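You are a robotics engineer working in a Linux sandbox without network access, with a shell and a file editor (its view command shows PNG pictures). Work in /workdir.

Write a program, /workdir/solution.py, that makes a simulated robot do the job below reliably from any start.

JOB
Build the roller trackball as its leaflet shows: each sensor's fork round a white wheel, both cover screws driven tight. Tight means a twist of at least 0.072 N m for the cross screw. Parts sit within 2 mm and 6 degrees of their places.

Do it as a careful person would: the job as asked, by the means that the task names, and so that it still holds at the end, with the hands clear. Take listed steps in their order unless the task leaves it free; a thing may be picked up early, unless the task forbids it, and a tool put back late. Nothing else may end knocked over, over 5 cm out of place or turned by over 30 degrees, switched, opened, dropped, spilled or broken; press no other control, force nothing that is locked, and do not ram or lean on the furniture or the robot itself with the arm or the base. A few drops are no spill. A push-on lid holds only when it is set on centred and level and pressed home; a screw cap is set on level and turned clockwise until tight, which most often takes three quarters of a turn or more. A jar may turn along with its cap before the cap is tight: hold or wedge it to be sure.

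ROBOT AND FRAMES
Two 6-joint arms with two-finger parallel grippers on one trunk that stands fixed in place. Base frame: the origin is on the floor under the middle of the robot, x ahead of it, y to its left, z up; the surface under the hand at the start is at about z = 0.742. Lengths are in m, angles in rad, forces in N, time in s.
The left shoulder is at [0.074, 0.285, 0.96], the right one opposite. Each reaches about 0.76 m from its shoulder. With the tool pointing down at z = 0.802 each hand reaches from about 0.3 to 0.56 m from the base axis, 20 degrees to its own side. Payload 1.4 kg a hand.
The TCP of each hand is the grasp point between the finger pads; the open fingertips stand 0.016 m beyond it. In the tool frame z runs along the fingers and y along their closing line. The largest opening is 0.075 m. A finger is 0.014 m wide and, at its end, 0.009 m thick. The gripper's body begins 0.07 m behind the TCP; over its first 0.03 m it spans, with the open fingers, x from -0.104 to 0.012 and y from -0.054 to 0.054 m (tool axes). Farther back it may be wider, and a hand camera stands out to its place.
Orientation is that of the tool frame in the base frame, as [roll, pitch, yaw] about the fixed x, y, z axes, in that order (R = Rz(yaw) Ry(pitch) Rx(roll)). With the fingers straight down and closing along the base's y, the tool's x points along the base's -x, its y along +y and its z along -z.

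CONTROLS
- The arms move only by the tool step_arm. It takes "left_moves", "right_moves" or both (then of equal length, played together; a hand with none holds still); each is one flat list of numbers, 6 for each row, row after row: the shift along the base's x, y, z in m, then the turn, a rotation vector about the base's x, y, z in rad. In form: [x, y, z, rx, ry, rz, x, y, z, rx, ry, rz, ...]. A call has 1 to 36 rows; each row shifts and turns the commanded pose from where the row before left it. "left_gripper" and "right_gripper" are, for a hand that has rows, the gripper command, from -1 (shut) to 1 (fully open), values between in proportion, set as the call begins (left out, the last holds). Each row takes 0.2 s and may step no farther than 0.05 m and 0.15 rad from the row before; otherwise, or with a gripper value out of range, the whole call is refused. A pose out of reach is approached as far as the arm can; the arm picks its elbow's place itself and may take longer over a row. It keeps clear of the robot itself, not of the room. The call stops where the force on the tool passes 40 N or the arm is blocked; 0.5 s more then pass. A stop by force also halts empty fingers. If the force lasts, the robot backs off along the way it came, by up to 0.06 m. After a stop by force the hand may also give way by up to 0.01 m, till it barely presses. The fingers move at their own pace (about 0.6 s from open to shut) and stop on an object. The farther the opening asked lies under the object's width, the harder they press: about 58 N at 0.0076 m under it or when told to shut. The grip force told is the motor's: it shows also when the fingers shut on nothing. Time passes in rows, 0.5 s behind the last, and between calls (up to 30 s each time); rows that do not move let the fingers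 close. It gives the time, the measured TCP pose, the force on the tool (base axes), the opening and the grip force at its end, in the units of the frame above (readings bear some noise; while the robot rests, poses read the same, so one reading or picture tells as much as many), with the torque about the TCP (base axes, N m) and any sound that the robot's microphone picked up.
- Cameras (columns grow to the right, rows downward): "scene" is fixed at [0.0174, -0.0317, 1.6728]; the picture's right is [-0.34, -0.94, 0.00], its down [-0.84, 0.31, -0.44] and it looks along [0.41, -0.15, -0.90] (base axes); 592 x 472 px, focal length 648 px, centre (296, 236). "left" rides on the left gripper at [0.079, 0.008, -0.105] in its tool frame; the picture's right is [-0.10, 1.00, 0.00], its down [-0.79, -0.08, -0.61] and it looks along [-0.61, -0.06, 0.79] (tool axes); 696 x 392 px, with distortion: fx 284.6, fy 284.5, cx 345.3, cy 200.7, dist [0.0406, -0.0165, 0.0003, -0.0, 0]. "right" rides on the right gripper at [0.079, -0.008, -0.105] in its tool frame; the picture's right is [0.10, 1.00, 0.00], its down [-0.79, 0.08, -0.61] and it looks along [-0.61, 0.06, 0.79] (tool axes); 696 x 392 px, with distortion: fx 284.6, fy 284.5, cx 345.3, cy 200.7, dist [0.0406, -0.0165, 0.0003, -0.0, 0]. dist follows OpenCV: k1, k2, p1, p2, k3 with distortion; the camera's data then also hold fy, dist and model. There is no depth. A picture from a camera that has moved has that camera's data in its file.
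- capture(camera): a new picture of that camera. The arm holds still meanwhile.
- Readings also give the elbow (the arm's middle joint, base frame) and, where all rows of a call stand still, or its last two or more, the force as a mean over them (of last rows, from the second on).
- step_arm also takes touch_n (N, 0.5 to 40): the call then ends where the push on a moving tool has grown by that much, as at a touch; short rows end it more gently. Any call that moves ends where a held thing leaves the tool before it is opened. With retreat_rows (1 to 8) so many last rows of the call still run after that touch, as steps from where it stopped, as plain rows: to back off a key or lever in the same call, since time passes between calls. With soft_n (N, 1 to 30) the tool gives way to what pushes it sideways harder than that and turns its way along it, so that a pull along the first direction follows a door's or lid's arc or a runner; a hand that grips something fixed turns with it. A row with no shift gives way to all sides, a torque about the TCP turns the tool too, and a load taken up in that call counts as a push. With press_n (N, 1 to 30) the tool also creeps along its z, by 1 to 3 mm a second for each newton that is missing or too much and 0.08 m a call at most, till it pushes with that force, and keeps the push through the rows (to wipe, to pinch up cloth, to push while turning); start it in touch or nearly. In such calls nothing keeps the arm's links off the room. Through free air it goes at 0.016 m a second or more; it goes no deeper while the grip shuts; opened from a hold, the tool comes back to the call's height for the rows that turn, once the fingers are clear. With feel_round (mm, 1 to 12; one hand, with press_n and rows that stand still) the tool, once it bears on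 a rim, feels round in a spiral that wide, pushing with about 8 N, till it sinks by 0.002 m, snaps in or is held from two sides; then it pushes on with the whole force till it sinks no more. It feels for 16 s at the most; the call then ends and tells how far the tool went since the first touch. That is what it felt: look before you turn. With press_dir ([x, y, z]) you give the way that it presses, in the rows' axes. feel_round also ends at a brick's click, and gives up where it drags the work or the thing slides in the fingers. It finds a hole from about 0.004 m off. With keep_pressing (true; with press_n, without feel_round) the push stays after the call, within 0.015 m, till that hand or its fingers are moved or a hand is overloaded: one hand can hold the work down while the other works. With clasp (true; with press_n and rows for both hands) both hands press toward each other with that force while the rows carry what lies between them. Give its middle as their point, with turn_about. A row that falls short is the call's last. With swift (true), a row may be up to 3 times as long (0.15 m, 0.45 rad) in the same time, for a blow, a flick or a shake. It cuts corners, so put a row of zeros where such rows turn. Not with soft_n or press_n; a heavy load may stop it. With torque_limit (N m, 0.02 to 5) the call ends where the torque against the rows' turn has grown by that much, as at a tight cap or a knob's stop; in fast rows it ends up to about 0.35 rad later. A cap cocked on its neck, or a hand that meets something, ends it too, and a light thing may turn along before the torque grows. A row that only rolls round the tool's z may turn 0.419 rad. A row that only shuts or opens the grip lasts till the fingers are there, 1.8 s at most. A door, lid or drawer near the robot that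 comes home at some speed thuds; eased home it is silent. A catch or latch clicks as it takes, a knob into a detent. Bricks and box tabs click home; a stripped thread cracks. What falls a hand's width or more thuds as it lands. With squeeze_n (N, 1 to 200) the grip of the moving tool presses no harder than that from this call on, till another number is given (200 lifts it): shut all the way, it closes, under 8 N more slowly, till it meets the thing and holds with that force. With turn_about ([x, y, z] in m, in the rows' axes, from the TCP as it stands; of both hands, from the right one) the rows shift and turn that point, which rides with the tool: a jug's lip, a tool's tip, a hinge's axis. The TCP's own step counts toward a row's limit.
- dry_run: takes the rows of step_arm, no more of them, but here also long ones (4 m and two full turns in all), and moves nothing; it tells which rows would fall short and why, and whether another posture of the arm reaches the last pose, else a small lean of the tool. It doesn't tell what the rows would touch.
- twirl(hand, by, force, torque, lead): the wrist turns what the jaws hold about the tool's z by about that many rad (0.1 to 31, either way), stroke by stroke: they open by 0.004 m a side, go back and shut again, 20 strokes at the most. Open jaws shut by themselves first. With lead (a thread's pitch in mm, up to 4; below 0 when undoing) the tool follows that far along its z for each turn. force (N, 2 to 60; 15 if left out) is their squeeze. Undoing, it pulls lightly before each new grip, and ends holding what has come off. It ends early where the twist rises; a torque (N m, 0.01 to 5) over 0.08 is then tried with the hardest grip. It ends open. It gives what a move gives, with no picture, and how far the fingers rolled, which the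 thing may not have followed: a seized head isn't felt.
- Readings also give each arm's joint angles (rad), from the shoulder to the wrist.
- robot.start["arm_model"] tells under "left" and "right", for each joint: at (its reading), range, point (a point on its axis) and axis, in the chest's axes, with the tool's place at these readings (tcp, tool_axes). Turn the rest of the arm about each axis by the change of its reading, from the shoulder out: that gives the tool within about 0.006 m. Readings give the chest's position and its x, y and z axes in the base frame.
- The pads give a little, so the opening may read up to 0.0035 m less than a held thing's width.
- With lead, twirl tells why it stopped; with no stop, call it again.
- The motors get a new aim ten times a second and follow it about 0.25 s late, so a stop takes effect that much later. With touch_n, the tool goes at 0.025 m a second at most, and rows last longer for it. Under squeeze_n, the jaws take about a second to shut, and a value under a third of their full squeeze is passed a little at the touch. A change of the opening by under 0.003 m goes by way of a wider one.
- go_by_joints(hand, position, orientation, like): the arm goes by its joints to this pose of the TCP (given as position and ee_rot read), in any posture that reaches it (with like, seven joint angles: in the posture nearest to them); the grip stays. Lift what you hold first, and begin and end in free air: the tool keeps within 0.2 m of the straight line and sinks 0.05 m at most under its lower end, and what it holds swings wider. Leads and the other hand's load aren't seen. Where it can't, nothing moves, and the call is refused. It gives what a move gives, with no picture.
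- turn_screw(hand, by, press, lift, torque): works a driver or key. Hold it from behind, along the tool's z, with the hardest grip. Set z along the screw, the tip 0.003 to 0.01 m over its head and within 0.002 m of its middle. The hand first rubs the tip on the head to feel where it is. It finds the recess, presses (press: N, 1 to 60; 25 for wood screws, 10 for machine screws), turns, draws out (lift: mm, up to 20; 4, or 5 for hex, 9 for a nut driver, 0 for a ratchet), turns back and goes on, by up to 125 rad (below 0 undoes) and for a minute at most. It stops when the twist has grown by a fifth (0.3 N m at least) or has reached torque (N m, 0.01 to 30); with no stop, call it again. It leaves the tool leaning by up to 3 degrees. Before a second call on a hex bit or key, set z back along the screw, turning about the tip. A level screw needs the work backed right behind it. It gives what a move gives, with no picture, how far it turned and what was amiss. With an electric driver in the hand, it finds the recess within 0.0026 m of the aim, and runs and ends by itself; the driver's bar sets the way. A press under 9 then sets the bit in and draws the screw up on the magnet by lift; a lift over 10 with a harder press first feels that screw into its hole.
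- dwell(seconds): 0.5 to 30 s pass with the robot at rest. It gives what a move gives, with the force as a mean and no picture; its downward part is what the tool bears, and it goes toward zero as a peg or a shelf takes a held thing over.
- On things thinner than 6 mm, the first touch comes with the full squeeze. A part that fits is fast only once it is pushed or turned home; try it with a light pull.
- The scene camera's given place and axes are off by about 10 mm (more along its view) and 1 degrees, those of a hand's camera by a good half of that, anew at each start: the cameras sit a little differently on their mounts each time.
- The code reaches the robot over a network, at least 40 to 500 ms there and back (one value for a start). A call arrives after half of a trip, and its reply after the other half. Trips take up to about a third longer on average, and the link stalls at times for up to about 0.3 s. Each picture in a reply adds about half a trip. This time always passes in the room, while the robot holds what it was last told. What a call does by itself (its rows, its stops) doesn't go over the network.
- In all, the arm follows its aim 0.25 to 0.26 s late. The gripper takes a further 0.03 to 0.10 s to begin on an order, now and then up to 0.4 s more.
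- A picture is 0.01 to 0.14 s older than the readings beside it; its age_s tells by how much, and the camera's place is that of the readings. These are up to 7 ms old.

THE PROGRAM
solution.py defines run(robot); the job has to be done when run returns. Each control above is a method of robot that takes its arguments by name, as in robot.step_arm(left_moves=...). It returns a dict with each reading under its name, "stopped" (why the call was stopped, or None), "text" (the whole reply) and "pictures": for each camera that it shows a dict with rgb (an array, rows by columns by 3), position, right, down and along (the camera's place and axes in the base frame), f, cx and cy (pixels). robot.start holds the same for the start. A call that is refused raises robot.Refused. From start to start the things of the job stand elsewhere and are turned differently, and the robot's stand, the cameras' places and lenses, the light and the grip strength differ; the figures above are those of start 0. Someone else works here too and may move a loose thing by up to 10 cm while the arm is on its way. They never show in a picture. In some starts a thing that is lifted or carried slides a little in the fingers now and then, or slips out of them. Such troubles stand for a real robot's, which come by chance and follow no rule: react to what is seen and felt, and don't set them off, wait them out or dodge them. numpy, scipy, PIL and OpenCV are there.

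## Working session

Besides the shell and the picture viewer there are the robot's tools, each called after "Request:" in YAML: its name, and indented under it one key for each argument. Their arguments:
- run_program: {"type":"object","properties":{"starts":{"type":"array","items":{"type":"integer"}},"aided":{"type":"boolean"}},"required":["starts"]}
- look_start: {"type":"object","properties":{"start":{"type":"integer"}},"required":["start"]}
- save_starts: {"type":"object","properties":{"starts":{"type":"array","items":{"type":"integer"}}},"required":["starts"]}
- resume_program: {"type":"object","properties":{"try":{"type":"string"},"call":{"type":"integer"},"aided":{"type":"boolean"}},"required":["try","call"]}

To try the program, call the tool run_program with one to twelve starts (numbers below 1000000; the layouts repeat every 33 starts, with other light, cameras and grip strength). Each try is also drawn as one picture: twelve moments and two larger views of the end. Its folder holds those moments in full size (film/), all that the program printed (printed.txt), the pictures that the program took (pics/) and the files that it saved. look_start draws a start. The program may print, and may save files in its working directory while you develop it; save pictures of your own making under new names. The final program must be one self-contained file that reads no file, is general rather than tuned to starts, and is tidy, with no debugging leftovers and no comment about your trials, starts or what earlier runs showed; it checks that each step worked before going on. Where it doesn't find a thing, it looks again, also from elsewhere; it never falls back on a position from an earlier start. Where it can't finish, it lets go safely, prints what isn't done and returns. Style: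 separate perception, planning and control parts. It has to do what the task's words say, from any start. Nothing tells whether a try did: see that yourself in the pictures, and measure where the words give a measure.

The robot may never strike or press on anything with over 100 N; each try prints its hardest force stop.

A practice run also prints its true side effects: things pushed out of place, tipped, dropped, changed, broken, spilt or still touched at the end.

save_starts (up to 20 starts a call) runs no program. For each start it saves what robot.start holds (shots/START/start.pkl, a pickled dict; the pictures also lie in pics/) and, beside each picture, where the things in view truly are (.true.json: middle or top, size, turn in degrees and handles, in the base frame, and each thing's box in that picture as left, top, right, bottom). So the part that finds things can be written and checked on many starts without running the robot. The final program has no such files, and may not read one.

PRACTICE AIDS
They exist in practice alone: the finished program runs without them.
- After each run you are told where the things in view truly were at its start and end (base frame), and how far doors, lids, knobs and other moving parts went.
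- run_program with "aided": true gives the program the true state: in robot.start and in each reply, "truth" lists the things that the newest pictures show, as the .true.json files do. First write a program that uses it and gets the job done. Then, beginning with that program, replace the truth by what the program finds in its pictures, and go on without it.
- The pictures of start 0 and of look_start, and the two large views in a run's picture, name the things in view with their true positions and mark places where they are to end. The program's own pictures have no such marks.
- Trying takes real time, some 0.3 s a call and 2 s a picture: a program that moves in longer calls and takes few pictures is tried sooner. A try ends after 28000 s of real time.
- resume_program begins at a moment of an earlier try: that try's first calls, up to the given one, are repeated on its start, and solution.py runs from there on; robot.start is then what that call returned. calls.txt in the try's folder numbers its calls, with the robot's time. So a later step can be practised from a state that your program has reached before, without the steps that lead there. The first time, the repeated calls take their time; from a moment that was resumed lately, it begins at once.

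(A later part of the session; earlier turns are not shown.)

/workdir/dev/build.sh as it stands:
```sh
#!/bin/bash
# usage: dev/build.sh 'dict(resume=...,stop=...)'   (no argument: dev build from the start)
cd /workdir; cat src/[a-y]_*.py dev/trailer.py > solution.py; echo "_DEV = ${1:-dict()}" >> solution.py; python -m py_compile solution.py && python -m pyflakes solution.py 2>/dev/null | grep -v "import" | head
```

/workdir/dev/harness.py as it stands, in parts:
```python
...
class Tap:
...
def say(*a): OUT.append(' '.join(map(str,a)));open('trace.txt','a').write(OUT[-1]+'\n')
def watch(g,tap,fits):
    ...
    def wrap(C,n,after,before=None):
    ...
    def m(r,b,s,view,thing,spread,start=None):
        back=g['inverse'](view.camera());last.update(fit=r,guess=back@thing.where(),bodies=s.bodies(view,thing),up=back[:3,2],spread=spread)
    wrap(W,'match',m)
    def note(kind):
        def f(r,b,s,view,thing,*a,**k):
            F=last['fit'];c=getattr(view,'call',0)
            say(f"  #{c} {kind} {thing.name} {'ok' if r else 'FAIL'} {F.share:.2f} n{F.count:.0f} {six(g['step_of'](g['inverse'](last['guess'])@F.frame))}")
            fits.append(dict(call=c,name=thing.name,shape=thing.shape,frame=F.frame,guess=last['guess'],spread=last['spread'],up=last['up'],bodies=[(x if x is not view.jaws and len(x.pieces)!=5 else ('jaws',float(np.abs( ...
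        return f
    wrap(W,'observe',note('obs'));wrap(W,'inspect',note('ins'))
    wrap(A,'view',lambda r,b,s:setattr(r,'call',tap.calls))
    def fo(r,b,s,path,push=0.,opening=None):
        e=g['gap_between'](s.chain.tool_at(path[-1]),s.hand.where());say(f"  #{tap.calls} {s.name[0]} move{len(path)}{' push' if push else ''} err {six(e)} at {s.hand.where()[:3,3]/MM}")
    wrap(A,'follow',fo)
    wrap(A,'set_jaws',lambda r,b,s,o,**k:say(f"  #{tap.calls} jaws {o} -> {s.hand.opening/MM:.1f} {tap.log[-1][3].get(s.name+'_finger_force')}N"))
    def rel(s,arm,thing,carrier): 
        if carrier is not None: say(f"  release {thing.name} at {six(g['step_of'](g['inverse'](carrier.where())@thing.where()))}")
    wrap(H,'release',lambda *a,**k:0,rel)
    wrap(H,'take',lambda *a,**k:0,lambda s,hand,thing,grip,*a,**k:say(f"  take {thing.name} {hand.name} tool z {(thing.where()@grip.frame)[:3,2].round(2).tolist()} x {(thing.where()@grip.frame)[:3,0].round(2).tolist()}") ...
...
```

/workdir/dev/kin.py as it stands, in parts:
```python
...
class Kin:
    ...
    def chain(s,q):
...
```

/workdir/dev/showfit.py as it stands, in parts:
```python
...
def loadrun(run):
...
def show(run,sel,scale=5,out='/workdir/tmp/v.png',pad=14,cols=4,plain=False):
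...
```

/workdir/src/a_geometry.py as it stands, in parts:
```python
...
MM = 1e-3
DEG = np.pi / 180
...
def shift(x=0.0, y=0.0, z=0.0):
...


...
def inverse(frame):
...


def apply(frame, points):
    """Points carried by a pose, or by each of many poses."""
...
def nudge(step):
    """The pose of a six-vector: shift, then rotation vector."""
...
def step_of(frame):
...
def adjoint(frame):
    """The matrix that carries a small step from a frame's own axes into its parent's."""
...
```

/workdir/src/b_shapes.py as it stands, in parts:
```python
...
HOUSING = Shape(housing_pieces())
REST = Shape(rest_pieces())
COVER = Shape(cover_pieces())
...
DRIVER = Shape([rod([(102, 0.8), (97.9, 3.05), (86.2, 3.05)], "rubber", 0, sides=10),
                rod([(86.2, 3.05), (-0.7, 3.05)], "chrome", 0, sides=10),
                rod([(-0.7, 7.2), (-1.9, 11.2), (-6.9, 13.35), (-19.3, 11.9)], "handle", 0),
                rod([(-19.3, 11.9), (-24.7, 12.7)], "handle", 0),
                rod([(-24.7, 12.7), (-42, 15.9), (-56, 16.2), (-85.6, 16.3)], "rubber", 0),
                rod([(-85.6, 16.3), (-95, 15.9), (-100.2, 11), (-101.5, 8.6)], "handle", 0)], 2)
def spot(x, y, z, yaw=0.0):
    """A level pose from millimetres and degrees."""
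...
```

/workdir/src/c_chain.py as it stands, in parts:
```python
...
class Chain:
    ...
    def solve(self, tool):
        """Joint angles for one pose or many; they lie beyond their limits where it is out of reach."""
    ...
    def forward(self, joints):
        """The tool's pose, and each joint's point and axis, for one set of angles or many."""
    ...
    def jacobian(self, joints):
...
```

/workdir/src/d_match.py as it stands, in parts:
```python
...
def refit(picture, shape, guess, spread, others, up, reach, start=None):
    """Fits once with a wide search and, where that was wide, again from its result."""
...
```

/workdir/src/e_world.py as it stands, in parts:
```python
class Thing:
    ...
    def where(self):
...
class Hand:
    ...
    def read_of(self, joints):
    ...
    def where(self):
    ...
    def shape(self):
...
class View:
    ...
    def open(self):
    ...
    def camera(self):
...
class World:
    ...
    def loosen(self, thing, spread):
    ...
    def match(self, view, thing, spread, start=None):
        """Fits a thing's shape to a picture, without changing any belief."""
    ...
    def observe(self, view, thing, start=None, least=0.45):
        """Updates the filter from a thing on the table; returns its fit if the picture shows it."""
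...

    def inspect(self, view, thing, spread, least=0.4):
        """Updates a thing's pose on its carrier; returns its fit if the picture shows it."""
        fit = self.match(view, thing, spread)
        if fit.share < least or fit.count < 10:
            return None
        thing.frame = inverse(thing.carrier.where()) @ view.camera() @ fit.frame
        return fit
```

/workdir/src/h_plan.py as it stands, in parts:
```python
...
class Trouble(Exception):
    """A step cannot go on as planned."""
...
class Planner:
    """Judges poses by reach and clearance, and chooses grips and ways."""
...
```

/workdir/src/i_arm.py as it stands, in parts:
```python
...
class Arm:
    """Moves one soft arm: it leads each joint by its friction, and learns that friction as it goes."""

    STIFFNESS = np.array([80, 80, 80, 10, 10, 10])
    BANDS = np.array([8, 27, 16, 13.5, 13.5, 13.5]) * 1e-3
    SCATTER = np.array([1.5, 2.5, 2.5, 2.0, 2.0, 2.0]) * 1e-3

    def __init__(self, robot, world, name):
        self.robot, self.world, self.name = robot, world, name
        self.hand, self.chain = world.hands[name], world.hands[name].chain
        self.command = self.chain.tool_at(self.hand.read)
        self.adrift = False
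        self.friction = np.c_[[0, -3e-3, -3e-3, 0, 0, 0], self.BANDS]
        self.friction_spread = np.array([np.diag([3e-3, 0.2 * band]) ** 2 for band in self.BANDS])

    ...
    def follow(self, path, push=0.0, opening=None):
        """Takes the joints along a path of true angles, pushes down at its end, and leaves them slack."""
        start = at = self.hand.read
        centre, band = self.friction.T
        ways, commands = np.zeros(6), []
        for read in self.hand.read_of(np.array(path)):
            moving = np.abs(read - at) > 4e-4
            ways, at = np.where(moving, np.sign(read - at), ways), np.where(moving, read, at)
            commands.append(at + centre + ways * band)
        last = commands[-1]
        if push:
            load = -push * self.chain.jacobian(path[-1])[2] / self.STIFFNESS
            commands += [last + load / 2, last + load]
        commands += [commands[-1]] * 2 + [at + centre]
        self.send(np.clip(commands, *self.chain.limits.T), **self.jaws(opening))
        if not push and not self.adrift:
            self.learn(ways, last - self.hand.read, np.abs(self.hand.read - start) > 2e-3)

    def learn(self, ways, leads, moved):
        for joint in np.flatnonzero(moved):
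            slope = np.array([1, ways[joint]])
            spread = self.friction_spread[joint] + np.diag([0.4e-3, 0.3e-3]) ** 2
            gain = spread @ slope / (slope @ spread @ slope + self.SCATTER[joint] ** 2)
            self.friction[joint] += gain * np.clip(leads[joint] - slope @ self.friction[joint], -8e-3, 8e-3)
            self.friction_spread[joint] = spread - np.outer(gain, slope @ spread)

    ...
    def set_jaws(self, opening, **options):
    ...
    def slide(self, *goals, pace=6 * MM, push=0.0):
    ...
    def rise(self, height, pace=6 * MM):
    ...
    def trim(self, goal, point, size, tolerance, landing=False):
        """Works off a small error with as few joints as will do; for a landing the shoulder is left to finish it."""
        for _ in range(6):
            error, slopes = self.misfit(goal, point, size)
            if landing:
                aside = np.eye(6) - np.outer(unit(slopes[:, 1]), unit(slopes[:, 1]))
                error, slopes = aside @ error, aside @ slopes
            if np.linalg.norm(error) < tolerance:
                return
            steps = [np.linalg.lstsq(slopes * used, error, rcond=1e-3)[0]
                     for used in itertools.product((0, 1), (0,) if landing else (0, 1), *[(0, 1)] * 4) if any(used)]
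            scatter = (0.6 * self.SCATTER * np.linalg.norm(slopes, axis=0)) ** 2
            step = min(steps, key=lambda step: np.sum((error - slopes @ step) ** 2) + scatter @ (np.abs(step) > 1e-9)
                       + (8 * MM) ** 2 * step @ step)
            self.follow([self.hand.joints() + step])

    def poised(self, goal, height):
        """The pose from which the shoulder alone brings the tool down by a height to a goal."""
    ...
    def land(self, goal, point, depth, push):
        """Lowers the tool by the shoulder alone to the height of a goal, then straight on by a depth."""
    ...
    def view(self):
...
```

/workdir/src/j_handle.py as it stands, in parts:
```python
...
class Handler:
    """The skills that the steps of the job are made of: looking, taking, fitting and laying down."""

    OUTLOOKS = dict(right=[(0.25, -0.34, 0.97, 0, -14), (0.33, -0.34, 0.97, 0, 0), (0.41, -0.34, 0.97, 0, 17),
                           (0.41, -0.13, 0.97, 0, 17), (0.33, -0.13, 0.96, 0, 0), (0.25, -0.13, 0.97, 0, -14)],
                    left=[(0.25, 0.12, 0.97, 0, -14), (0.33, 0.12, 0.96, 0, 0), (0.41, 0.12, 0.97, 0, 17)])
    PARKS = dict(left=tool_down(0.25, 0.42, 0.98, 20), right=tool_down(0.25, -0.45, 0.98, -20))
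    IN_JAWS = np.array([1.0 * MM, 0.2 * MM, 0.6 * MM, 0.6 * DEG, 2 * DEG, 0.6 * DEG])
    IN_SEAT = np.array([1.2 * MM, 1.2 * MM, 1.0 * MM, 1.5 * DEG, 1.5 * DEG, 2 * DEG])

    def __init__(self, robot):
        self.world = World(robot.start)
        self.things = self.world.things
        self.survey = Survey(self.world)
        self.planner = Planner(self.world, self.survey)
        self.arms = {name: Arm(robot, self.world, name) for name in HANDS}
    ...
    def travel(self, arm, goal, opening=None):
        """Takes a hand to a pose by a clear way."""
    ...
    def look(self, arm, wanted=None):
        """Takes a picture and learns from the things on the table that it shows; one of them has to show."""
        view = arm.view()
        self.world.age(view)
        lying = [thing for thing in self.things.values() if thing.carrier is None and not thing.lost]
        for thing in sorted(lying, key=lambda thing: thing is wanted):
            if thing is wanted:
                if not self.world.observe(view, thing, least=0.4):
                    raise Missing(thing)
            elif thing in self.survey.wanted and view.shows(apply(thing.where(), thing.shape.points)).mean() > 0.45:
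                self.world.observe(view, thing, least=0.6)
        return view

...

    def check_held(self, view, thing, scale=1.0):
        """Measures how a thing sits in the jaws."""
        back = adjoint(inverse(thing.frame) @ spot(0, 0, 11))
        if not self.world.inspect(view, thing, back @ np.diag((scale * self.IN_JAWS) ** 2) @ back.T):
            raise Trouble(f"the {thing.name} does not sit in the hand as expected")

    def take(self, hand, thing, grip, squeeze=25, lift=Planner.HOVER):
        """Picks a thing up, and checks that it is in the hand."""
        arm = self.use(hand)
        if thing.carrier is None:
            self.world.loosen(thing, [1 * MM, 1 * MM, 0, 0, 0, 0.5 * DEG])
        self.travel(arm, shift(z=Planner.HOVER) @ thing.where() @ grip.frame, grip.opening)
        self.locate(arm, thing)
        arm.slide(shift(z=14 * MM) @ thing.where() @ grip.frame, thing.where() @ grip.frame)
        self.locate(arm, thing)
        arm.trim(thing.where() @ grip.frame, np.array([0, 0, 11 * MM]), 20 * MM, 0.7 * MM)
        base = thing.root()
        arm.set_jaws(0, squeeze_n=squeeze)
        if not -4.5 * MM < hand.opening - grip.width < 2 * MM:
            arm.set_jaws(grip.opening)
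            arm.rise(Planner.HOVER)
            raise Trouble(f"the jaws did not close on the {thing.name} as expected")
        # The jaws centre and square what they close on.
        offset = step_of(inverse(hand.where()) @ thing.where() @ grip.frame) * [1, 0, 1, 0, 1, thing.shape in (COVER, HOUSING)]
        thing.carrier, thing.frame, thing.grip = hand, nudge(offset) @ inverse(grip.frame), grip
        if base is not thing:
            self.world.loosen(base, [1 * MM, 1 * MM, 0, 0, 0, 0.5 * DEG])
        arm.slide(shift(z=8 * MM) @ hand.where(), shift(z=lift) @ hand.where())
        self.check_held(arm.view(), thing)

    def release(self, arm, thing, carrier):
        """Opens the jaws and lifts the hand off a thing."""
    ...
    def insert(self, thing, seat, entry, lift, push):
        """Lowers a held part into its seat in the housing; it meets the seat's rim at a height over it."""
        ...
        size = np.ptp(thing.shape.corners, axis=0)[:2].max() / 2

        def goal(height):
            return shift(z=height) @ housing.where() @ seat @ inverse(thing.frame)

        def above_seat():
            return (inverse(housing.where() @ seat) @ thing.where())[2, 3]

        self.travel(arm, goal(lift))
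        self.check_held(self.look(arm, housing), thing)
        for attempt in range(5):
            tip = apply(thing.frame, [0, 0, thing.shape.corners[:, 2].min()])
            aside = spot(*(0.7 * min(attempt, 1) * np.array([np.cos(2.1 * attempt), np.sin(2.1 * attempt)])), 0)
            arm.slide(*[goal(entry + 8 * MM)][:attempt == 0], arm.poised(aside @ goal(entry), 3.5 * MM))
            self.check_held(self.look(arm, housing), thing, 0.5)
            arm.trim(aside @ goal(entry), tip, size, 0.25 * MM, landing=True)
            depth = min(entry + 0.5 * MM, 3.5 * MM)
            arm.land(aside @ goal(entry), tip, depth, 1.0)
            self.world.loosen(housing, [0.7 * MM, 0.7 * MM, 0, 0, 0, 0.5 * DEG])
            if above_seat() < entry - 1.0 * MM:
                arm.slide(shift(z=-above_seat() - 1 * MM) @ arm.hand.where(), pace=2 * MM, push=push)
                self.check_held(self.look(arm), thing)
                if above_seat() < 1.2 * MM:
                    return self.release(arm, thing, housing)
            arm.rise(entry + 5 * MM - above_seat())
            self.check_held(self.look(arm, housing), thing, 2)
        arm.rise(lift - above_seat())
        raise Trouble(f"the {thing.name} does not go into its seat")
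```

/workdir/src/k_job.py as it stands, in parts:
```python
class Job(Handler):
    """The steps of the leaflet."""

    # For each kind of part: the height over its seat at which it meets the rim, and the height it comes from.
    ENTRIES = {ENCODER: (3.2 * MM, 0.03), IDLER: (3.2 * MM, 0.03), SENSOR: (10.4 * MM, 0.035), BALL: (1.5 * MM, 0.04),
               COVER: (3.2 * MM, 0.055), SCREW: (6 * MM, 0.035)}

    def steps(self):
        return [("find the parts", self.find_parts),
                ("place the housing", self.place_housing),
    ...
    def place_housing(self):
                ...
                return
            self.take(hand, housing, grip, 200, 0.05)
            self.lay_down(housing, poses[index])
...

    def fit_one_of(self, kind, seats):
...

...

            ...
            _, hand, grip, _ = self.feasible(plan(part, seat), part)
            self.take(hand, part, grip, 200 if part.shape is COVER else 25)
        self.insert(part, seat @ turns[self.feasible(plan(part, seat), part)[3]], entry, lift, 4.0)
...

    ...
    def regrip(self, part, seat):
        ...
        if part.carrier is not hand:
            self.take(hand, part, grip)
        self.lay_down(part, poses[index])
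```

View /workdir/tmp/v.png

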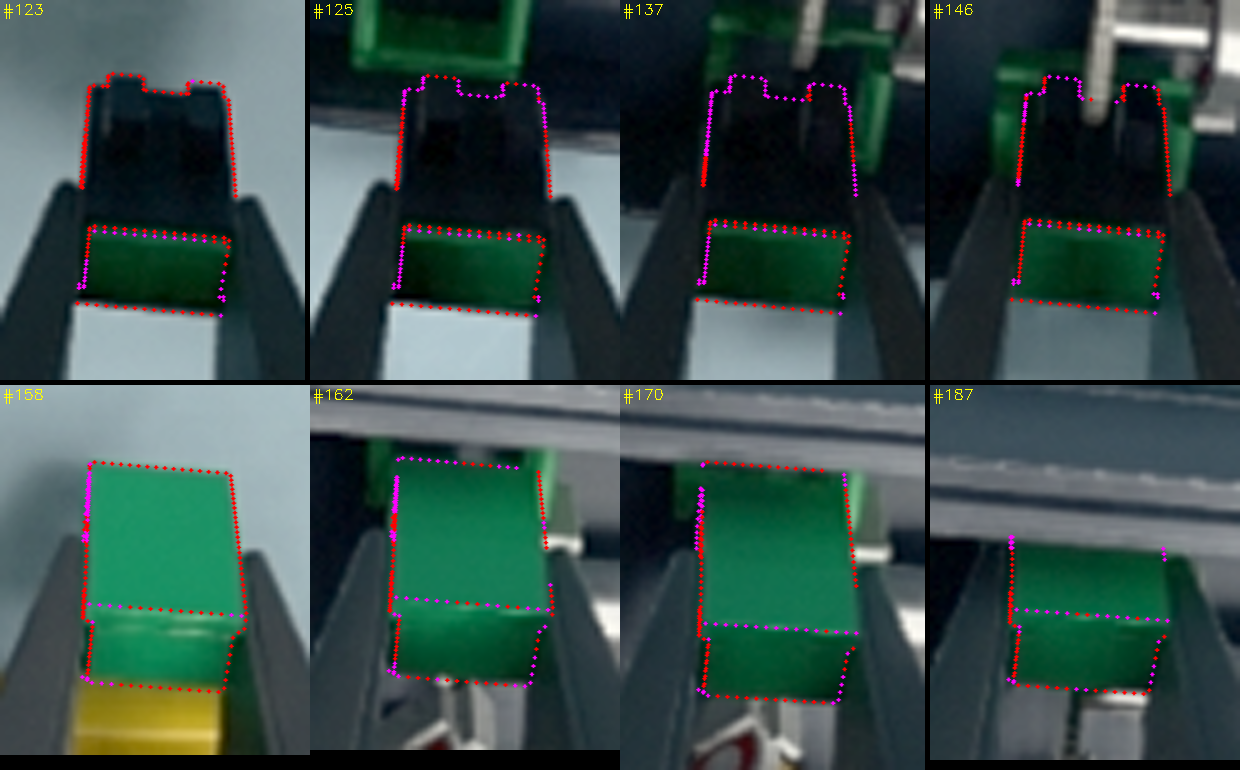

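```bash
cd /workdir; cat > tmp/t19.py <<'EOF'
import sys;sys.path.insert(0,'/workdir/dev')
from showfit import *
F,pic,bodies,L=loadrun(sys.argv[1])
width={c:r for c,n,k,r in L if n!='capture'}
first={}
def six(v): return '['+' '.join(f'{x:.1f}' for x in v/np.array([MM]*3+[DEG]*3))+']'
for f in F:
    r=width[max(c for c in width if c<f['call'])]
    if r[f['hand']+'_finger_force']<8 or np.linalg.norm(f['frame'][:3,3])>0.19 or f['shape'] in(HOUSING,REST,DRIVER,COVER): continue
    p=pic(f);g=first.setdefault(f['name'],f['guess'])
    tool=bodies(f)[-1][1];back=adjoint(inverse(g)@tool@spot(0,0,11))
    out=[]
    for sp in(np.array([.6*MM,.15*MM,.6*MM,.4*DEG,.7*DEG,.4*DEG]),np.array([2*MM,.3*MM,1.5*MM,1*DEG,4*DEG,1*DEG])):
        fit=refit(p,f['shape'],g,back@np.diag(sp**2)@back.T,bodies(f),f['up'],5);st=step_of(inverse(g)@fit.frame)
        out.append(f"{fit.share:.2f} n{fit.count:.0f} d2 {st@fit.information@st:5.1f} {six(np.linalg.solve(back,st))}")
    print(f['call'],f['name'][-9:],' | '.join(out))
EOF
OMP_NUM_THREADS=1 python tmp/t19.py 015_start4; grep release runs/015_start4/trace.txt
```

```text
39  roller 1 0.55 n109 d2  20.3 [-0.1 -0.0 -0.3 0.0 -0.3 0.1] | 0.51 n103 d2 142.1 [-0.2 0.1 -0.8 -0.0 -1.8 0.0]
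41  roller 1 0.59 n98 d2  40.8 [-0.1 0.0 -0.4 0.0 -0.2 0.2] | 0.60 n105 d2 151.8 [0.0 0.2 -1.0 0.0 -1.7 0.3]
43  roller 1 0.70 n120 d2  48.0 [-0.2 -0.0 -0.2 0.0 -0.1 0.2] | 0.71 n122 d2  71.1 [-0.7 0.0 0.6 0.1 -0.6 0.7]
52  roller 1 0.66 n118 d2  37.2 [0.1 -0.0 -0.5 0.0 -0.3 0.2] | 0.65 n115 d2  43.3 [0.5 0.0 -1.1 0.1 0.1 0.4]
65  roller 2 0.58 n114 d2  78.6 [-0.3 0.0 -0.3 0.0 -0.2 0.2] | 0.56 n113 d2 200.0 [-0.4 0.1 -0.8 -0.0 -1.6 0.1]
67  roller 2 0.67 n118 d2  69.9 [-0.0 -0.1 -0.6 0.0 0.1 0.0] | 0.64 n114 d2 110.8 [0.8 0.1 -1.9 0.1 1.1 0.4]
69  roller 2 0.67 n126 d2  45.3 [-0.1 -0.1 -0.4 0.0 -0.2 0.0] | 0.65 n122 d2  70.0 [-0.3 -0.2 -0.1 -0.0 -0.3 -0.1]
78  roller 2 0.74 n124 d2  52.7 [-0.2 -0.0 -0.3 0.0 -0.0 0.2] | 0.73 n123 d2 110.8 [0.3 0.0 -1.2 0.1 0.9 0.5]
95 er roller 0.63 n116 d2  17.2 [-0.1 0.1 -0.3 0.0 -0.2 0.2] | 0.65 n119 d2  29.0 [-0.2 0.1 -0.2 0.1 -0.5 0.4]
97 er roller 0.71 n116 d2  14.6 [-0.0 -0.0 -0.4 -0.0 -0.1 -0.1] | 0.72 n119 d2  22.5 [0.6 -0.1 -1.2 -0.1 0.3 -0.3]
99 er roller 0.83 n140 d2  16.5 [-0.1 -0.0 -0.2 -0.1 0.0 -0.2] | 0.83 n140 d2  24.2 [0.3 -0.1 -0.7 -0.1 0.3 -0.3]
108 er roller 0.79 n127 d2  16.1 [-0.1 -0.0 -0.2 -0.0 0.0 -0.1] | 0.79 n126 d2  21.8 [0.1 -0.1 -0.5 -0.1 0.2 -0.2]
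123 sensor 1 0.84 n161 d2  46.0 [0.3 0.1 0.1 -0.3 -0.2 0.1] | 0.85 n165 d2  47.9 [0.3 0.1 0.0 -0.6 -1.2 0.3]
125 sensor 1 0.65 n126 d2  36.2 [0.3 0.1 0.2 -0.4 -0.3 -0.1] | 0.64 n123 d2  37.9 [0.2 0.1 0.1 -0.7 -2.6 -0.1]
127 sensor 1 0.39 n75 d2  18.7 [0.3 0.1 0.2 -0.1 -0.3 0.1] | 0.47 n76 d2  28.3 [-0.0 0.1 0.4 -0.7 -2.9 0.6]
133 sensor 1 0.53 n94 d2  23.4 [0.3 0.0 0.1 -0.2 -0.5 0.1] | 0.58 n111 d2  31.3 [0.3 0.0 0.0 -0.8 -2.3 0.1]
135 sensor 1 0.64 n125 d2  37.4 [0.3 0.1 0.3 -0.5 -0.3 -0.0] | 0.64 n127 d2  49.9 [-0.2 0.2 0.5 -1.0 -3.3 -0.0]
137 sensor 1 0.45 n87 d2  21.8 [0.3 0.1 0.2 -0.3 -0.3 0.0] | 0.48 n78 d2  37.8 [0.5 0.2 -0.2 -1.1 -1.4 0.2]
146 sensor 1 0.68 n127 d2  23.9 [0.3 0.1 0.2 -0.3 -0.4 0.1] | 0.68 n127 d2  42.9 [0.0 0.1 0.2 -1.1 -3.5 -0.0]
158 sensor 2 0.64 n115 d2   3.1 [-0.2 0.1 0.5 0.3 -0.2 0.0] | 0.60 n100 d2  13.8 [-0.7 0.2 1.2 0.5 -0.1 0.3]
160 sensor 2 0.52 n97 d2  26.4 [0.1 0.2 0.3 -0.2 -0.0 0.1] | 0.53 n92 d2  37.7 [-0.5 0.3 1.1 -0.2 -1.1 0.1]
162 sensor 2 0.50 n86 d2   6.3 [-0.1 0.1 0.5 0.1 -0.2 0.1] | 0.51 n92 d2 316.7 [-0.1 0.1 1.2 1.2 6.2 0.0]
166 sensor 2 0.50 n75 d2   8.6 [-0.0 0.1 0.6 0.1 -0.0 0.0] | 0.46 n60 d2  30.3 [-0.5 0.2 1.4 0.3 0.8 0.3]
168 sensor 2 0.48 n81 d2   5.0 [-0.1 0.1 0.6 0.2 -0.2 0.0] | 0.58 n99 d2 303.8 [-0.1 0.0 1.4 1.2 5.0 -0.1]
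170 sensor 2 0.49 n81 d2  11.7 [-0.0 0.1 0.6 0.2 -0.1 0.0] | 0.47 n73 d2  36.1 [-0.6 0.3 1.2 -0.1 -3.2 0.2]
179 sensor 2 0.49 n64 d2  11.4 [-0.0 0.1 0.6 0.2 -0.1 0.0] | 0.47 n55 d2  24.1 [-0.8 0.2 1.5 0.5 -1.0 0.2]
181 sensor 2 0.49 n83 d2   9.5 [-0.1 0.1 0.6 0.3 -0.2 0.0] | 0.59 n100 d2  97.9 [-0.2 0.0 1.1 1.4 2.5 -0.0]
183 sensor 2 0.47 n77 d2   9.1 [-0.1 0.1 0.6 0.3 -0.2 0.0] | 0.46 n71 d2  24.4 [-0.4 0.2 1.1 0.8 -0.5 0.2]
187 sensor 2 0.57 n56 d2  21.3 [0.1 0.2 0.5 0.1 0.0 0.1] | 0.55 n48 d2  41.8 [-0.3 0.2 1.1 -0.0 0.8 0.4]
  release encoder roller 1 at [0.2 24.3 18.9 -0.4 2.2 0.1]
  release encoder roller 2 at [-24.4 1.0 18.9 0.5 0.7 -90.3]
  release idler roller at [16.6 -16.5 17.3 -0.3 0.2 45.5]
  release sensor 1 at [26.9 43.8 6.2 1.3 0.1 -1.7]
  release sensor 2 at [-40.3 -27.2 3.9 -0.8 -0.9 90.4]
```

```bash
cd /workdir; python - <<'EOF'
import re
def sub(f,a,b):
    s=open(f).read();assert s.count(a)==1,(f,a,s.count(a));open(f,'w').write(s.replace(a,b))
f='src/i_arm.py'
sub(f,"BANDS = np.array([8, 27, 16, 13.5, 13.5, 13.5]) * 1e-3","BANDS = np.array([9, 26.5, 16, 13.5, 15, 12.3]) * 1e-3")
sub(f,"np.c_[[0, -3e-3, -3e-3, 0, 0, 0], self.BANDS]","np.c_[[0, -4e-3, -2.5e-3, -2e-3, 0, 0], self.BANDS]")
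sub(f,'''        start = at = self.hand.read
        centre, band = self.friction.T
        ways, commands = np.zeros(6), []
        for read in self.hand.read_of(np.array(path)):
''','''        start = at = self.hand.read
        reads = self.hand.read_of(np.array(path))
        ways, commands = np.zeros(6), []
        for read, (centre, band) in zip(reads, self.friction.T + self.loaded(reads)):
''')
sub(f,'''            self.learn(ways, last - self.hand.read, np.abs(self.hand.read - start) > 2e-3)

    def learn(self, ways, leads, moved):
''','''            self.learn(ways, last - at - centre - ways * band + at - self.hand.read, np.abs(self.hand.read - start) > 2e-3)

    def loaded(self, reads):
        """How the arm's weight shifts and widens the friction of the shoulder and the elbow."""
        tools, points, axes = self.chain.forward(reads)
        masses = np.stack([points[:, 2], points[:, 3], tools[:, :3] @ [-0.03, 0, -0.1, 1]], 1)
        loads = np.zeros((len(reads), 1, 6))
        for joint, usual in ((1, 0.8), (2, 0.4)):
            loads[:, 0, joint] = np.abs(np.cross(axes[:, joint, None], masses - points[:, joint, None])[..., 2] @ [1, 0.8, 1]) - usual
        return loads * [[-6e-3], [26e-3]]

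    def learn(self, ways, lags, moved):
''')
sub(f,"last - at - centre - ways * band + at - self.hand.read","at - self.hand.read")
sub(f,"        last = commands[-1]\n        if push:\n            load = -push * self.chain.jacobian(path[-1])[2] / self.STIFFNESS\n            commands += [last + load / 2, last + load]\n",
"        if push:\n            load = -push * self.chain.jacobian(path[-1])[2] / self.STIFFNESS\n            commands += [commands[-1] + load / 2, commands[-1] + load]\n")
sub(f,"np.clip(leads[joint] - slope @ self.friction[joint], -8e-3, 8e-3)","np.clip(lags[joint], -8e-3, 8e-3)")
sub(f,'''        for _ in range(6):
            error, slopes''','''        for patience in np.linspace(1, 3, 12):
            error, slopes''')
sub(f,"< tolerance:","< tolerance * patience:")
f='src/j_handle.py'
sub(f,"IN_JAWS = np.array([1.0 * MM, 0.2 * MM, 0.6 * MM, 0.6 * DEG, 2 * DEG, 0.6 * DEG])","""IN_JAWS = np.array([0.6 * MM, 0.15 * MM, 0.6 * MM, 0.4 * DEG, 0.6 * DEG, 0.4 * DEG])
    SLIPPED = np.array([3 * MM, 0.3 * MM, 3 * MM, 1 * DEG, 5 * DEG, 1 * DEG])""")
sub(f,"self.world.observe(view, thing, least=0.6)","self.world.observe(view, thing, least=0.53)")
s=open(f).read();a=s.index("    def check_held");b=s.index("    def take(")
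s=s[:a]+'''    def check_held(self, view, thing, fresh=False):
        """Measures how a thing sits in the jaws; once that is known, only a clear slip changes the belief."""
        back, believed = adjoint(inverse(thing.frame) @ spot(0, 0, 11)), inverse(view.camera()) @ thing.where()
        near, far = (self.world.match(view, thing, back @ np.diag(spread ** 2) @ back.T) for spread in (self.IN_JAWS, self.SLIPPED))
        fit = far if far.count > 1.35 * near.count and far.share > 0.5 else near
        if fit.share < 0.3:
            raise Trouble(f"the {thing.name} does not sit in the hand as expected")
        step = step_of(inverse(believed) @ fit.frame)
        if fresh or step @ fit.information @ step > 80:
            thing.frame = thing.frame @ nudge(step)

'''+s[b:]
s=s.replace("def take(self, hand, thing, grip, squeeze=25, lift=Planner.HOVER):","def take(self, hand, thing, grip, lift=Planner.HOVER):").replace("arm.set_jaws(0, squeeze_n=squeeze)","arm.set_jaws(0, squeeze_n=200)").replace("self.check_held(arm.view(), thing)","self.check_held(arm.view(), thing, fresh=True)")
a=s.index("        self.travel(arm, goal(lift))")
s=s[:a]+'''        self.travel(arm, goal(lift))
        self.check_held(self.look(arm, housing), thing)
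        depth = min(entry + 0.5 * MM, 4.5 * MM)
        for attempt in range(7):
            tip = apply(thing.frame, [0, 0, thing.shape.corners[:, 2].min()])
            aside = spot(*(0.6 * np.sqrt(attempt) * np.array([np.cos(2.4 * attempt), np.sin(2.4 * attempt)])), 0)
            arm.slide(*[goal(entry + 8 * MM)][:attempt == 0], arm.poised(aside @ goal(entry), 3.5 * MM))
            self.check_held(self.look(arm, None if thing.shape is COVER else housing), thing)
            arm.trim(aside @ goal(entry), tip, size, 0.25 * MM, landing=True)
            arm.land(aside @ goal(entry), tip, depth, 1.0)
            self.world.loosen(housing, [0.7 * MM, 0.7 * MM, 0, 0, 0, 0.5 * DEG])
            if above_seat() < max(entry - 0.45 * depth, 1.8 * MM):
                arm.slide(shift(z=-above_seat() - 1 * MM) @ arm.hand.where(), pace=2 * MM, push=push)
                if above_seat() < max(0.25 * entry, 1.6 * MM):
                    self.release(arm, thing, housing)
                    thing.frame = seat
                    return
            arm.rise((lift if thing.shape is COVER else entry + 5 * MM) - above_seat())
            self.check_held(self.look(arm, housing), thing)
        arm.rise(lift - above_seat())
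        raise Trouble(f"the {thing.name} does not go into its seat")


'''
open(f,'w').write(s)
f='src/k_job.py'
sub(f,"self.take(hand, housing, grip, 200, 0.05)","self.take(hand, housing, grip, 0.05)")
sub(f,"self.take(hand, part, grip, 200 if part.shape is COVER else 25)","self.take(hand, part, grip)")
sub(f,"BALL: (1.5 * MM, 0.04)","BALL: (1.5 * MM, 0.045)")
sub('src/e_world.py',"def inspect(self, view, thing, spread, least=0.4):","def inspect(self, view, thing, spread, least=0.33):")
f='dev/harness.py'
sub(f,"    wrap(A,'view',","""    def held(r,b,s,view,thing,*a,**k):
        d=g['step_of'](b[1]@thing.frame@g['inverse'](b[0])@g['inverse'](b[1]));say(f"  #{view.call} held {thing.name} "+' | '.join(f'{x.share:.2f} n{x.count:.0f}' for x in recent[-2:])+(f' -> {six(d)}' if np.abs(d).max()>1e-9 else ''));keep(view,thing,g['inverse'](view.camera())@thing.where())
    wrap(H,'check_held',held,lambda s,view,thing,*a,**k:(thing.frame,g['spot'](0,0,-11)))
    wrap(A,'view',""")
sub(f,"    last={}\n","    last={};recent=[]\n")
sub(f,"back=g['inverse'](view.camera());last.update(","recent.append(r);back=g['inverse'](view.camera());last.update(")
sub(f,"            fits.append(dict(call=c,name=thing.name,shape=thing.shape,frame=F.frame,","            keep(view,thing,F.frame)\n        return f\n    def keep(view,thing,frame):\n            fits.append(dict(call=getattr(view,'call',0),name=thing.name,shape=thing.shape,frame=frame,")
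sub(f,"hand=view.hand.name))\n        return f\n","hand=view.hand.name))\n")
EOF
sed -n 48,85p src/i_arm.py; dev/build.sh 'dict(resume="/workdir/runs/015_start4/ck_6_149.pkl")'; cat tmp/t14.py
```

```text
                self.let_drift()
                raise Trouble(reason)

    def follow(self, path, push=0.0, opening=None):
        """Takes the joints along a path of true angles, pushes down at its end, and leaves them slack."""
        start = at = self.hand.read
        reads = self.hand.read_of(np.array(path))
        ways, commands = np.zeros(6), []
        for read, (centre, band) in zip(reads, self.friction.T + self.loaded(reads)):
            moving = np.abs(read - at) > 4e-4
            ways, at = np.where(moving, np.sign(read - at), ways), np.where(moving, read, at)
            commands.append(at + centre + ways * band)
        if push:
            load = -push * self.chain.jacobian(path[-1])[2] / self.STIFFNESS
            commands += [commands[-1] + load / 2, commands[-1] + load]
        commands += [commands[-1]] * 2 + [at + centre]
        self.send(np.clip(commands, *self.chain.limits.T), **self.jaws(opening))
        if not push and not self.adrift:
            self.learn(ways, at - self.hand.read, np.abs(self.hand.read - start) > 2e-3)

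    def loaded(self, reads):
        """How the arm's weight shifts and widens the friction of the shoulder and the elbow."""
        tools, points, axes = self.chain.forward(reads)
        masses = np.stack([points[:, 2], points[:, 3], tools[:, :3] @ [-0.03, 0, -0.1, 1]], 1)
        loads = np.zeros((len(reads), 1, 6))
        for joint, usual in ((1, 0.8), (2, 0.4)):
            loads[:, 0, joint] = np.abs(np.cross(axes[:, joint, None], masses - points[:, joint, None])[..., 2] @ [1, 0.8, 1]) - usual
        return loads * [[-6e-3], [26e-3]]

    def learn(self, ways, lags, moved):
        for joint in np.flatnonzero(moved):
            slope = np.array([1, ways[joint]])
            spread = self.friction_spread[joint] + np.diag([0.4e-3, 0.3e-3]) ** 2
            gain = spread @ slope / (slope @ spread @ slope + self.SCATTER[joint] ** 2)
            self.friction[joint] += gain * np.clip(lags[joint], -8e-3, 8e-3)
            self.friction_spread[joint] = spread - np.outer(gain, slope @ spread)

    def jaws(self, opening):
import sys;sys.path.insert(0,'/workdir/dev')
from lib import *
import harness
# dry check of the first moves with an ideal robot and no pictures
class R:
    Refused=RuntimeError
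    def __init__(s,st): s.start=st;s.P={h:rpose(st,h) for h in HANDS};s.w={h:.075 for h in HANDS}
    def step_arm(s,**k):
        for h in HANDS:
            for r in np.reshape(k.get(h+'_moves',[]),(-1,6)): s.P[h]=moved_by(s.P[h],r)
        r=dict(stopped=None,time=0)
        for h in HANDS: r.update({h+'_position':s.P[h][:3,3],h+'_ee_rot':Rotation.from_matrix(s.P[h][:3,:3]).as_euler('xyz'),h+'_width':s.w[h]})
        return r
    def capture(s,camera): return dict(pictures={camera:dict(s.start['pictures'][camera])})
for s in range(0,33,4):
    J=Job(R(shot(s)));J.survey.take_in=lambda v:[];J.look_around();print(s,end=' ')
with open('/tmp/x.pkl','wb') as f: del J.survey.take_in;[setattr(a,'robot',None) for a in J.arms.values()];harness.dump(globals(),J,f)
print(harness.load(globals(),open('/tmp/x.pkl','rb')).arms)
```

Request:
resume_program:
  try: "015_start4"
  call: 149

```text
start 4: the program ran to its end; ended at 390 s after 24 calls; force stops 0; side effects: none; picture: runs/016_start4/film.png
truly, at the start (base frame, m): trackball housing middle [0.375, -0.088, 0.762], turned 4.0 degrees; encoder roller middle [0.512, 0.114, 0.76], turned -86.0 degrees; encoder roller middle [0.515, 0.063, 0.76], turned -86.0 degrees; brass idler roller middle [0.513, 0.012, 0.76], turned -86.0 degrees; optical fork sensor middle [0.269, -0.303, 0.756], turned 30.0 degrees; optical fork sensor middle [0.515, -0.226, 0.756], turned 1.0 degrees; red ball middle [0.554, -0.054, 0.775], turned 94.0 degrees; trackball cover middle [0.381, -0.235, 0.757], turned -92.0 degrees; cross screw middle [0.488, -0.037, 0.758], turned 94.0 degrees; cross screw middle [0.491, -0.078, 0.758], turned 94.0 degrees; red plug middle [0.303, 0.181, 0.748], turned -90.0 degrees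; green plug middle [0.258, 0.181, 0.748], turned -90.0 degrees; blue plug middle [0.348, 0.181, 0.748], turned -90.0 degrees; white trackball middle [0.311, -0.368, 0.76], turned 123.0 degrees; yellow plug middle [0.393, 0.181, 0.748], turned -90.0 degrees; yellow parts tray middle [0.311, -0.368, 0.75], turned 123.0 degrees
truly, at the end (base frame, m): trackball housing middle [0.375, -0.088, 0.762], turned 4.0 degrees; encoder roller middle [0.381, -0.063, 0.762], turned -21.0 degrees; encoder roller middle [0.351, -0.095, 0.76], turned -176.0 degrees; brass idler roller middle [0.393, -0.104, 0.76], turned -41.0 degrees; optical fork sensor middle [0.339, -0.117, 0.762], turned 95.0 degrees; optical fork sensor middle [0.4, -0.045, 0.768], turned 4.0 degrees; red ball middle [0.554, -0.053, 0.775], turned 94.0 degrees; trackball cover middle [0.381, -0.235, 0.757], turned -92.0 degrees; cross screw middle [0.488, -0.036, 0.758], turned 94.0 degrees; cross screw middle [0.491, -0.078, 0.758], turned 94.0 degrees; roller rest middle [0.524, 0.023, 0.751], turned -86.0 degrees; trackball leaflet middle [0.726, -0.109, 0.875], turned -88.0 degrees; blue screwdriver middle [0.332, 0.034, 0.757], turned 12.0 degrees; yellow plug middle [0.393, 0.181, 0.748], turned -90.0 degrees; blue plug middle [0.348, 0.181, 0.748], turned -90.0 degrees; green plug middle [0.258, 0.181, 0.748], turned -90.0 degrees
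FAILED in 7 set the ball in Missing('the ball is not where it was expected') call 173
```

```bash
cd /workdir; grep -v driver runs/016_start4/trace.txt | head -70; tail -n 5 runs/016_start4/calls.txt | cut -c1-200; sed -n 140,152p runs/016_start4/calls.txt | cut -c1-150;  sed -n 140,152p runs/015_start4/calls.txt | cut -c1-150
```

```text
== 6 fit the second sensor (call 149, t 0, real 0)
  take sensor 2 right tool z [0.0, -0.0, -1.0] x [-0.5, 0.87, -0.0]
  #150 r move23 err [0.6 0.8 -0.1 0.0 -0.0 -0.1] at [ 268.  -300.2  808.8]
  #151 obs cover ok 0.77 n513 [-4.0 -0.4 -1.6 0.2 0.5 -0.4]
  #151 obs sensor 2 ok 0.61 n144 [-0.5 -0.1 -0.0 -0.0 0.0 0.1]
  #152 r move9 err [-0.6 -0.5 0.2 0.1 0.0 -0.2] at [ 266.4 -302.   774.1]
  #153 obs cover ok 0.68 n385 [0.3 0.4 -0.5 0.2 -0.0 0.1]
  #153 obs sensor 2 ok 0.51 n121 [0.1 -0.2 0.0 -0.0 0.0 0.2]
  #154 r move1 err [-0.7 0.1 0.3 0.2 0.1 -0.2] at [ 266.3 -301.3  774.2]
  #155 jaws 0 -> 15.1 51.0N
  #156 r move9 err [-0.5 -0.4 -0.7 0.0 -0.0 -0.1] at [ 266.  -301.8  808.4]
  #157 held sensor 2 0.51 n82 | 0.57 n90 -> [-0.2 0.0 0.1 0.4 -0.1 -0.1]
  #158 r move11 err [-0.0 0.7 0.3 0.3 0.1 0.1] at [ 333.  -117.7  816. ]
  #159 obs cover ok 0.75 n558 [1.8 0.4 0.0 0.0 -0.2 0.2]
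  #159 obs housing ok 0.61 n665 [0.8 -0.3 0.2 0.0 0.0 0.2]
  #159 held sensor 2 0.37 n64 | 0.44 n85
  #160 r move6 err [-1.0 -0.6 0.5 0.1 0.2 0.1] at [ 334.3 -118.6  795.1]
  #161 obs cover ok 0.72 n527 [-0.9 -0.2 0.0 -0.0 0.0 -0.2]
  #161 obs housing ok 0.69 n689 [0.3 -0.2 0.2 0.0 0.0 0.0]
  #161 held sensor 2 0.35 n53 | 0.54 n80
  #162 r move1 err [-0.9 -0.4 0.1 -0.2 0.1 0.0] at [ 334.4 -118.5  794.8]
  #163 r move1 err [-0.2 0.3 -0.1 0.0 -0.0 0.1] at [ 335.1 -117.7  794.6]
  #164 r move1 err [0.1 0.1 0.0 0.1 0.0 -0.2] at [ 335.2 -118.   794.6]
  #165 r move10 push err [0.0 -0.1 -2.9 -0.0 -0.0 -0.0] at [ 333.6 -119.1  783.8]
  #166 r move4 push err [-0.2 0.6 -0.3 0.1 -0.1 0.1] at [ 333.4 -118.5  779.4]
  release sensor 2 at [-41.2 -26.3 4.8 -0.3 -0.3 90.8]
  #167 jaws 0.023 -> 23.0 0.0N
  #168 r move9 err [0.7 0.2 -0.4 0.2 -0.2 0.0] at [ 334.5 -117.9  814.2]
  #169 obs cover ok 0.75 n558 [0.7 -0.1 -0.2 -0.0 -0.1 0.0]
  #169 obs housing ok 0.67 n730 [0.2 -0.1 0.1 0.0 -0.0 0.1]
  #169 ins sensor 2 ok 0.37 n58 [0.0 0.5 -0.1 -0.1 -0.4 0.0]
== 7 set the ball in (call 169, t 379, real 35)
  take ball right tool z [0.33, 0.09, -0.94] x [-0.91, -0.25, -0.34]
  #170 r move15 err [0.1 0.3 0.6 -0.1 0.2 -0.2] at [550.  -55.9 815.7]
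  #171 obs rest ok 0.75 n695 [-1.8 0.2 0.9 0.1 0.1 0.1]
  #171 obs ball ok 0.57 n41 [1.6 0.8 0.7 -0.1 -0.1 0.1]
  #172 r move9 err [-0.3 0.1 -0.0 0.1 0.1 -0.0] at [551.2 -55.1 780.3]
  #173 obs rest ok 0.74 n666 [-1.1 -1.3 -0.5 -0.2 0.1 0.1]
  #173 obs ball FAIL 0.30 n23 [-0.0 -0.0 0.1 -0.0 -0.0 -0.1]
Traceback (most recent call last):
  File "/workdir/dev/harness.py", line 77, in run
    (job.attempt(name,step) if hasattr(job,'attempt') else step())
                                                           ~~~~^^
  File "solution.py", line 1686, in <lambda>
    ("set the ball in", lambda: self.fit_one_of("ball", [BALL_SEAT])),
                                ~~~~~~~~~~~~~~~^^^^^^^^^^^^^^^^^^^^^
  File "solution.py", line 1765, in fit_one_of
    self.take(hand, part, grip)
    ~~~~~~~~~^^^^^^^^^^^^^^^^^^
  File "/workdir/dev/harness.py", line 36, in f
    b=before(*a,**k) if before else None;r=o(*a,**k);after(r,b,*a,**k);return r
                                           ~^^^^^^^^
  File "solution.py", line 1600, in take
    self.locate(arm, thing)
    ~~~~~~~~~~~^^^^^^^^^^^^
  File "solution.py", line 1577, in locate
    view = self.look(arm, thing.root())
  File "solution.py", line 1570, in look
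    raise Missing(thing)
<run_path>.Missing: the ball is not where it was expected

169 378.8 s capture
170 385.9 s step_arm
171 386.1 s capture
172 389.5 s step_arm
173 389.7 s capture
140 319.9 s step_arm
141 321.4 s step_arm
142 322.9 s step_arm
143 324.3 s step_arm
144 328.0 s step_arm
145 330.7 s step_arm
146 330.9 s capture
147 333.1 s step_arm
148 336.0 s step_arm
149 336.2 s capture
150 344.3 s step_arm
151 344.5 s capture
152 348.0 s step_arm
140 321.9 s step_arm
141 323.4 s step_arm
142 324.8 s step_arm
143 326.3 s step_arm
144 329.9 s step_arm
145 332.6 s step_arm
146 332.8 s capture
147 334.9 s step_arm
148 338.0 s step_arm
149 338.1 s capture
150 346.6 s step_arm
151 346.7 s capture
152 350.2 s step_arm
```

View /workdir/runs/016_start4/film.png

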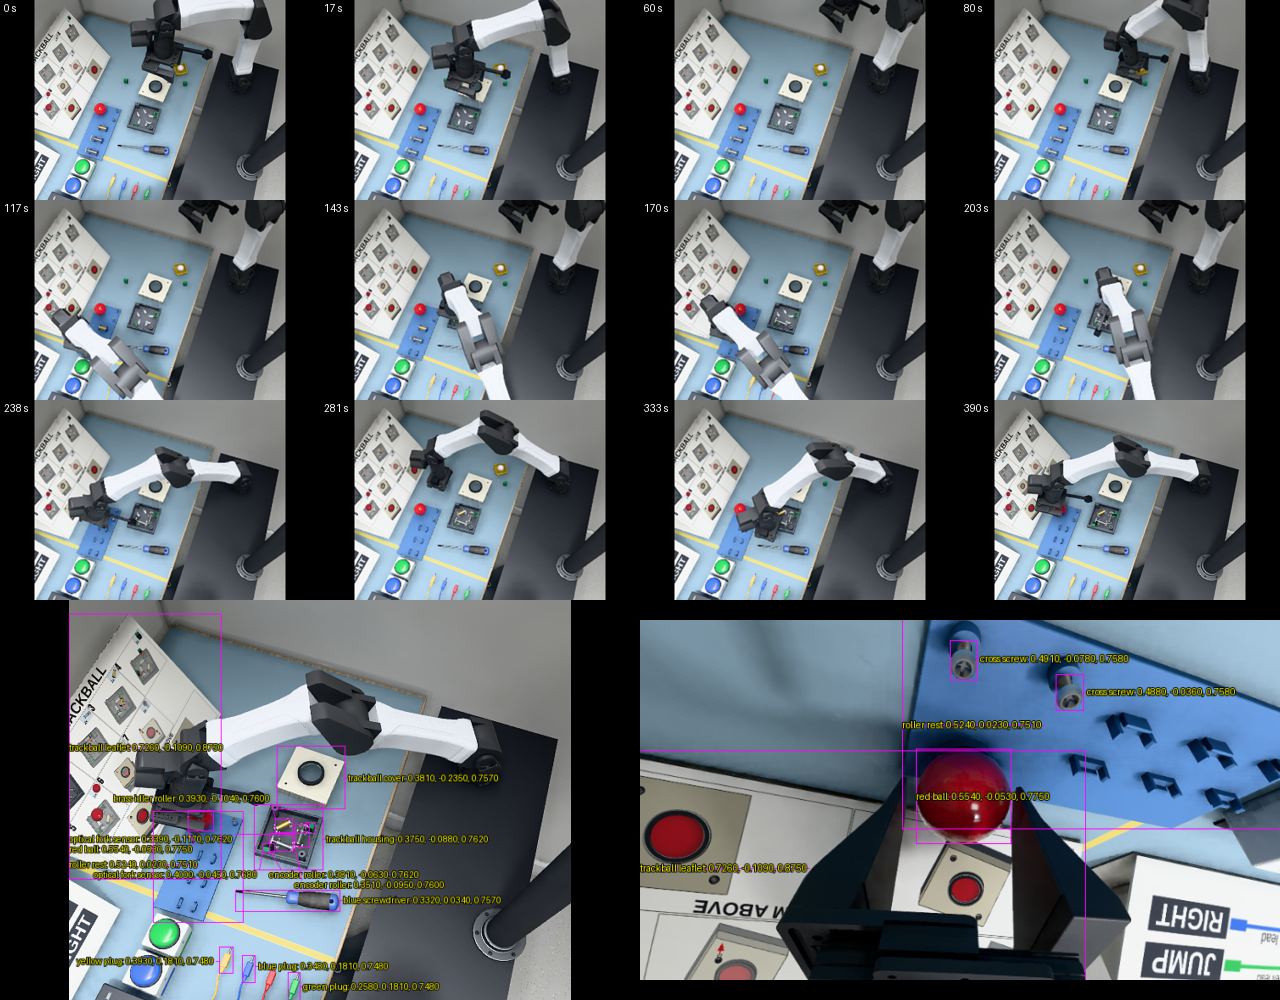

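```bash
cd /workdir; OMP_NUM_THREADS=1 python - <<'EOF'
import sys;sys.path.insert(0,'/workdir/dev')
from showfit import *
show('016_start4',[('ball',171),('ball',173),('sensor',157),('sensor',161),('sensor',169),('housing',159)],cols=3)
EOF
```

```text
(no output)
```

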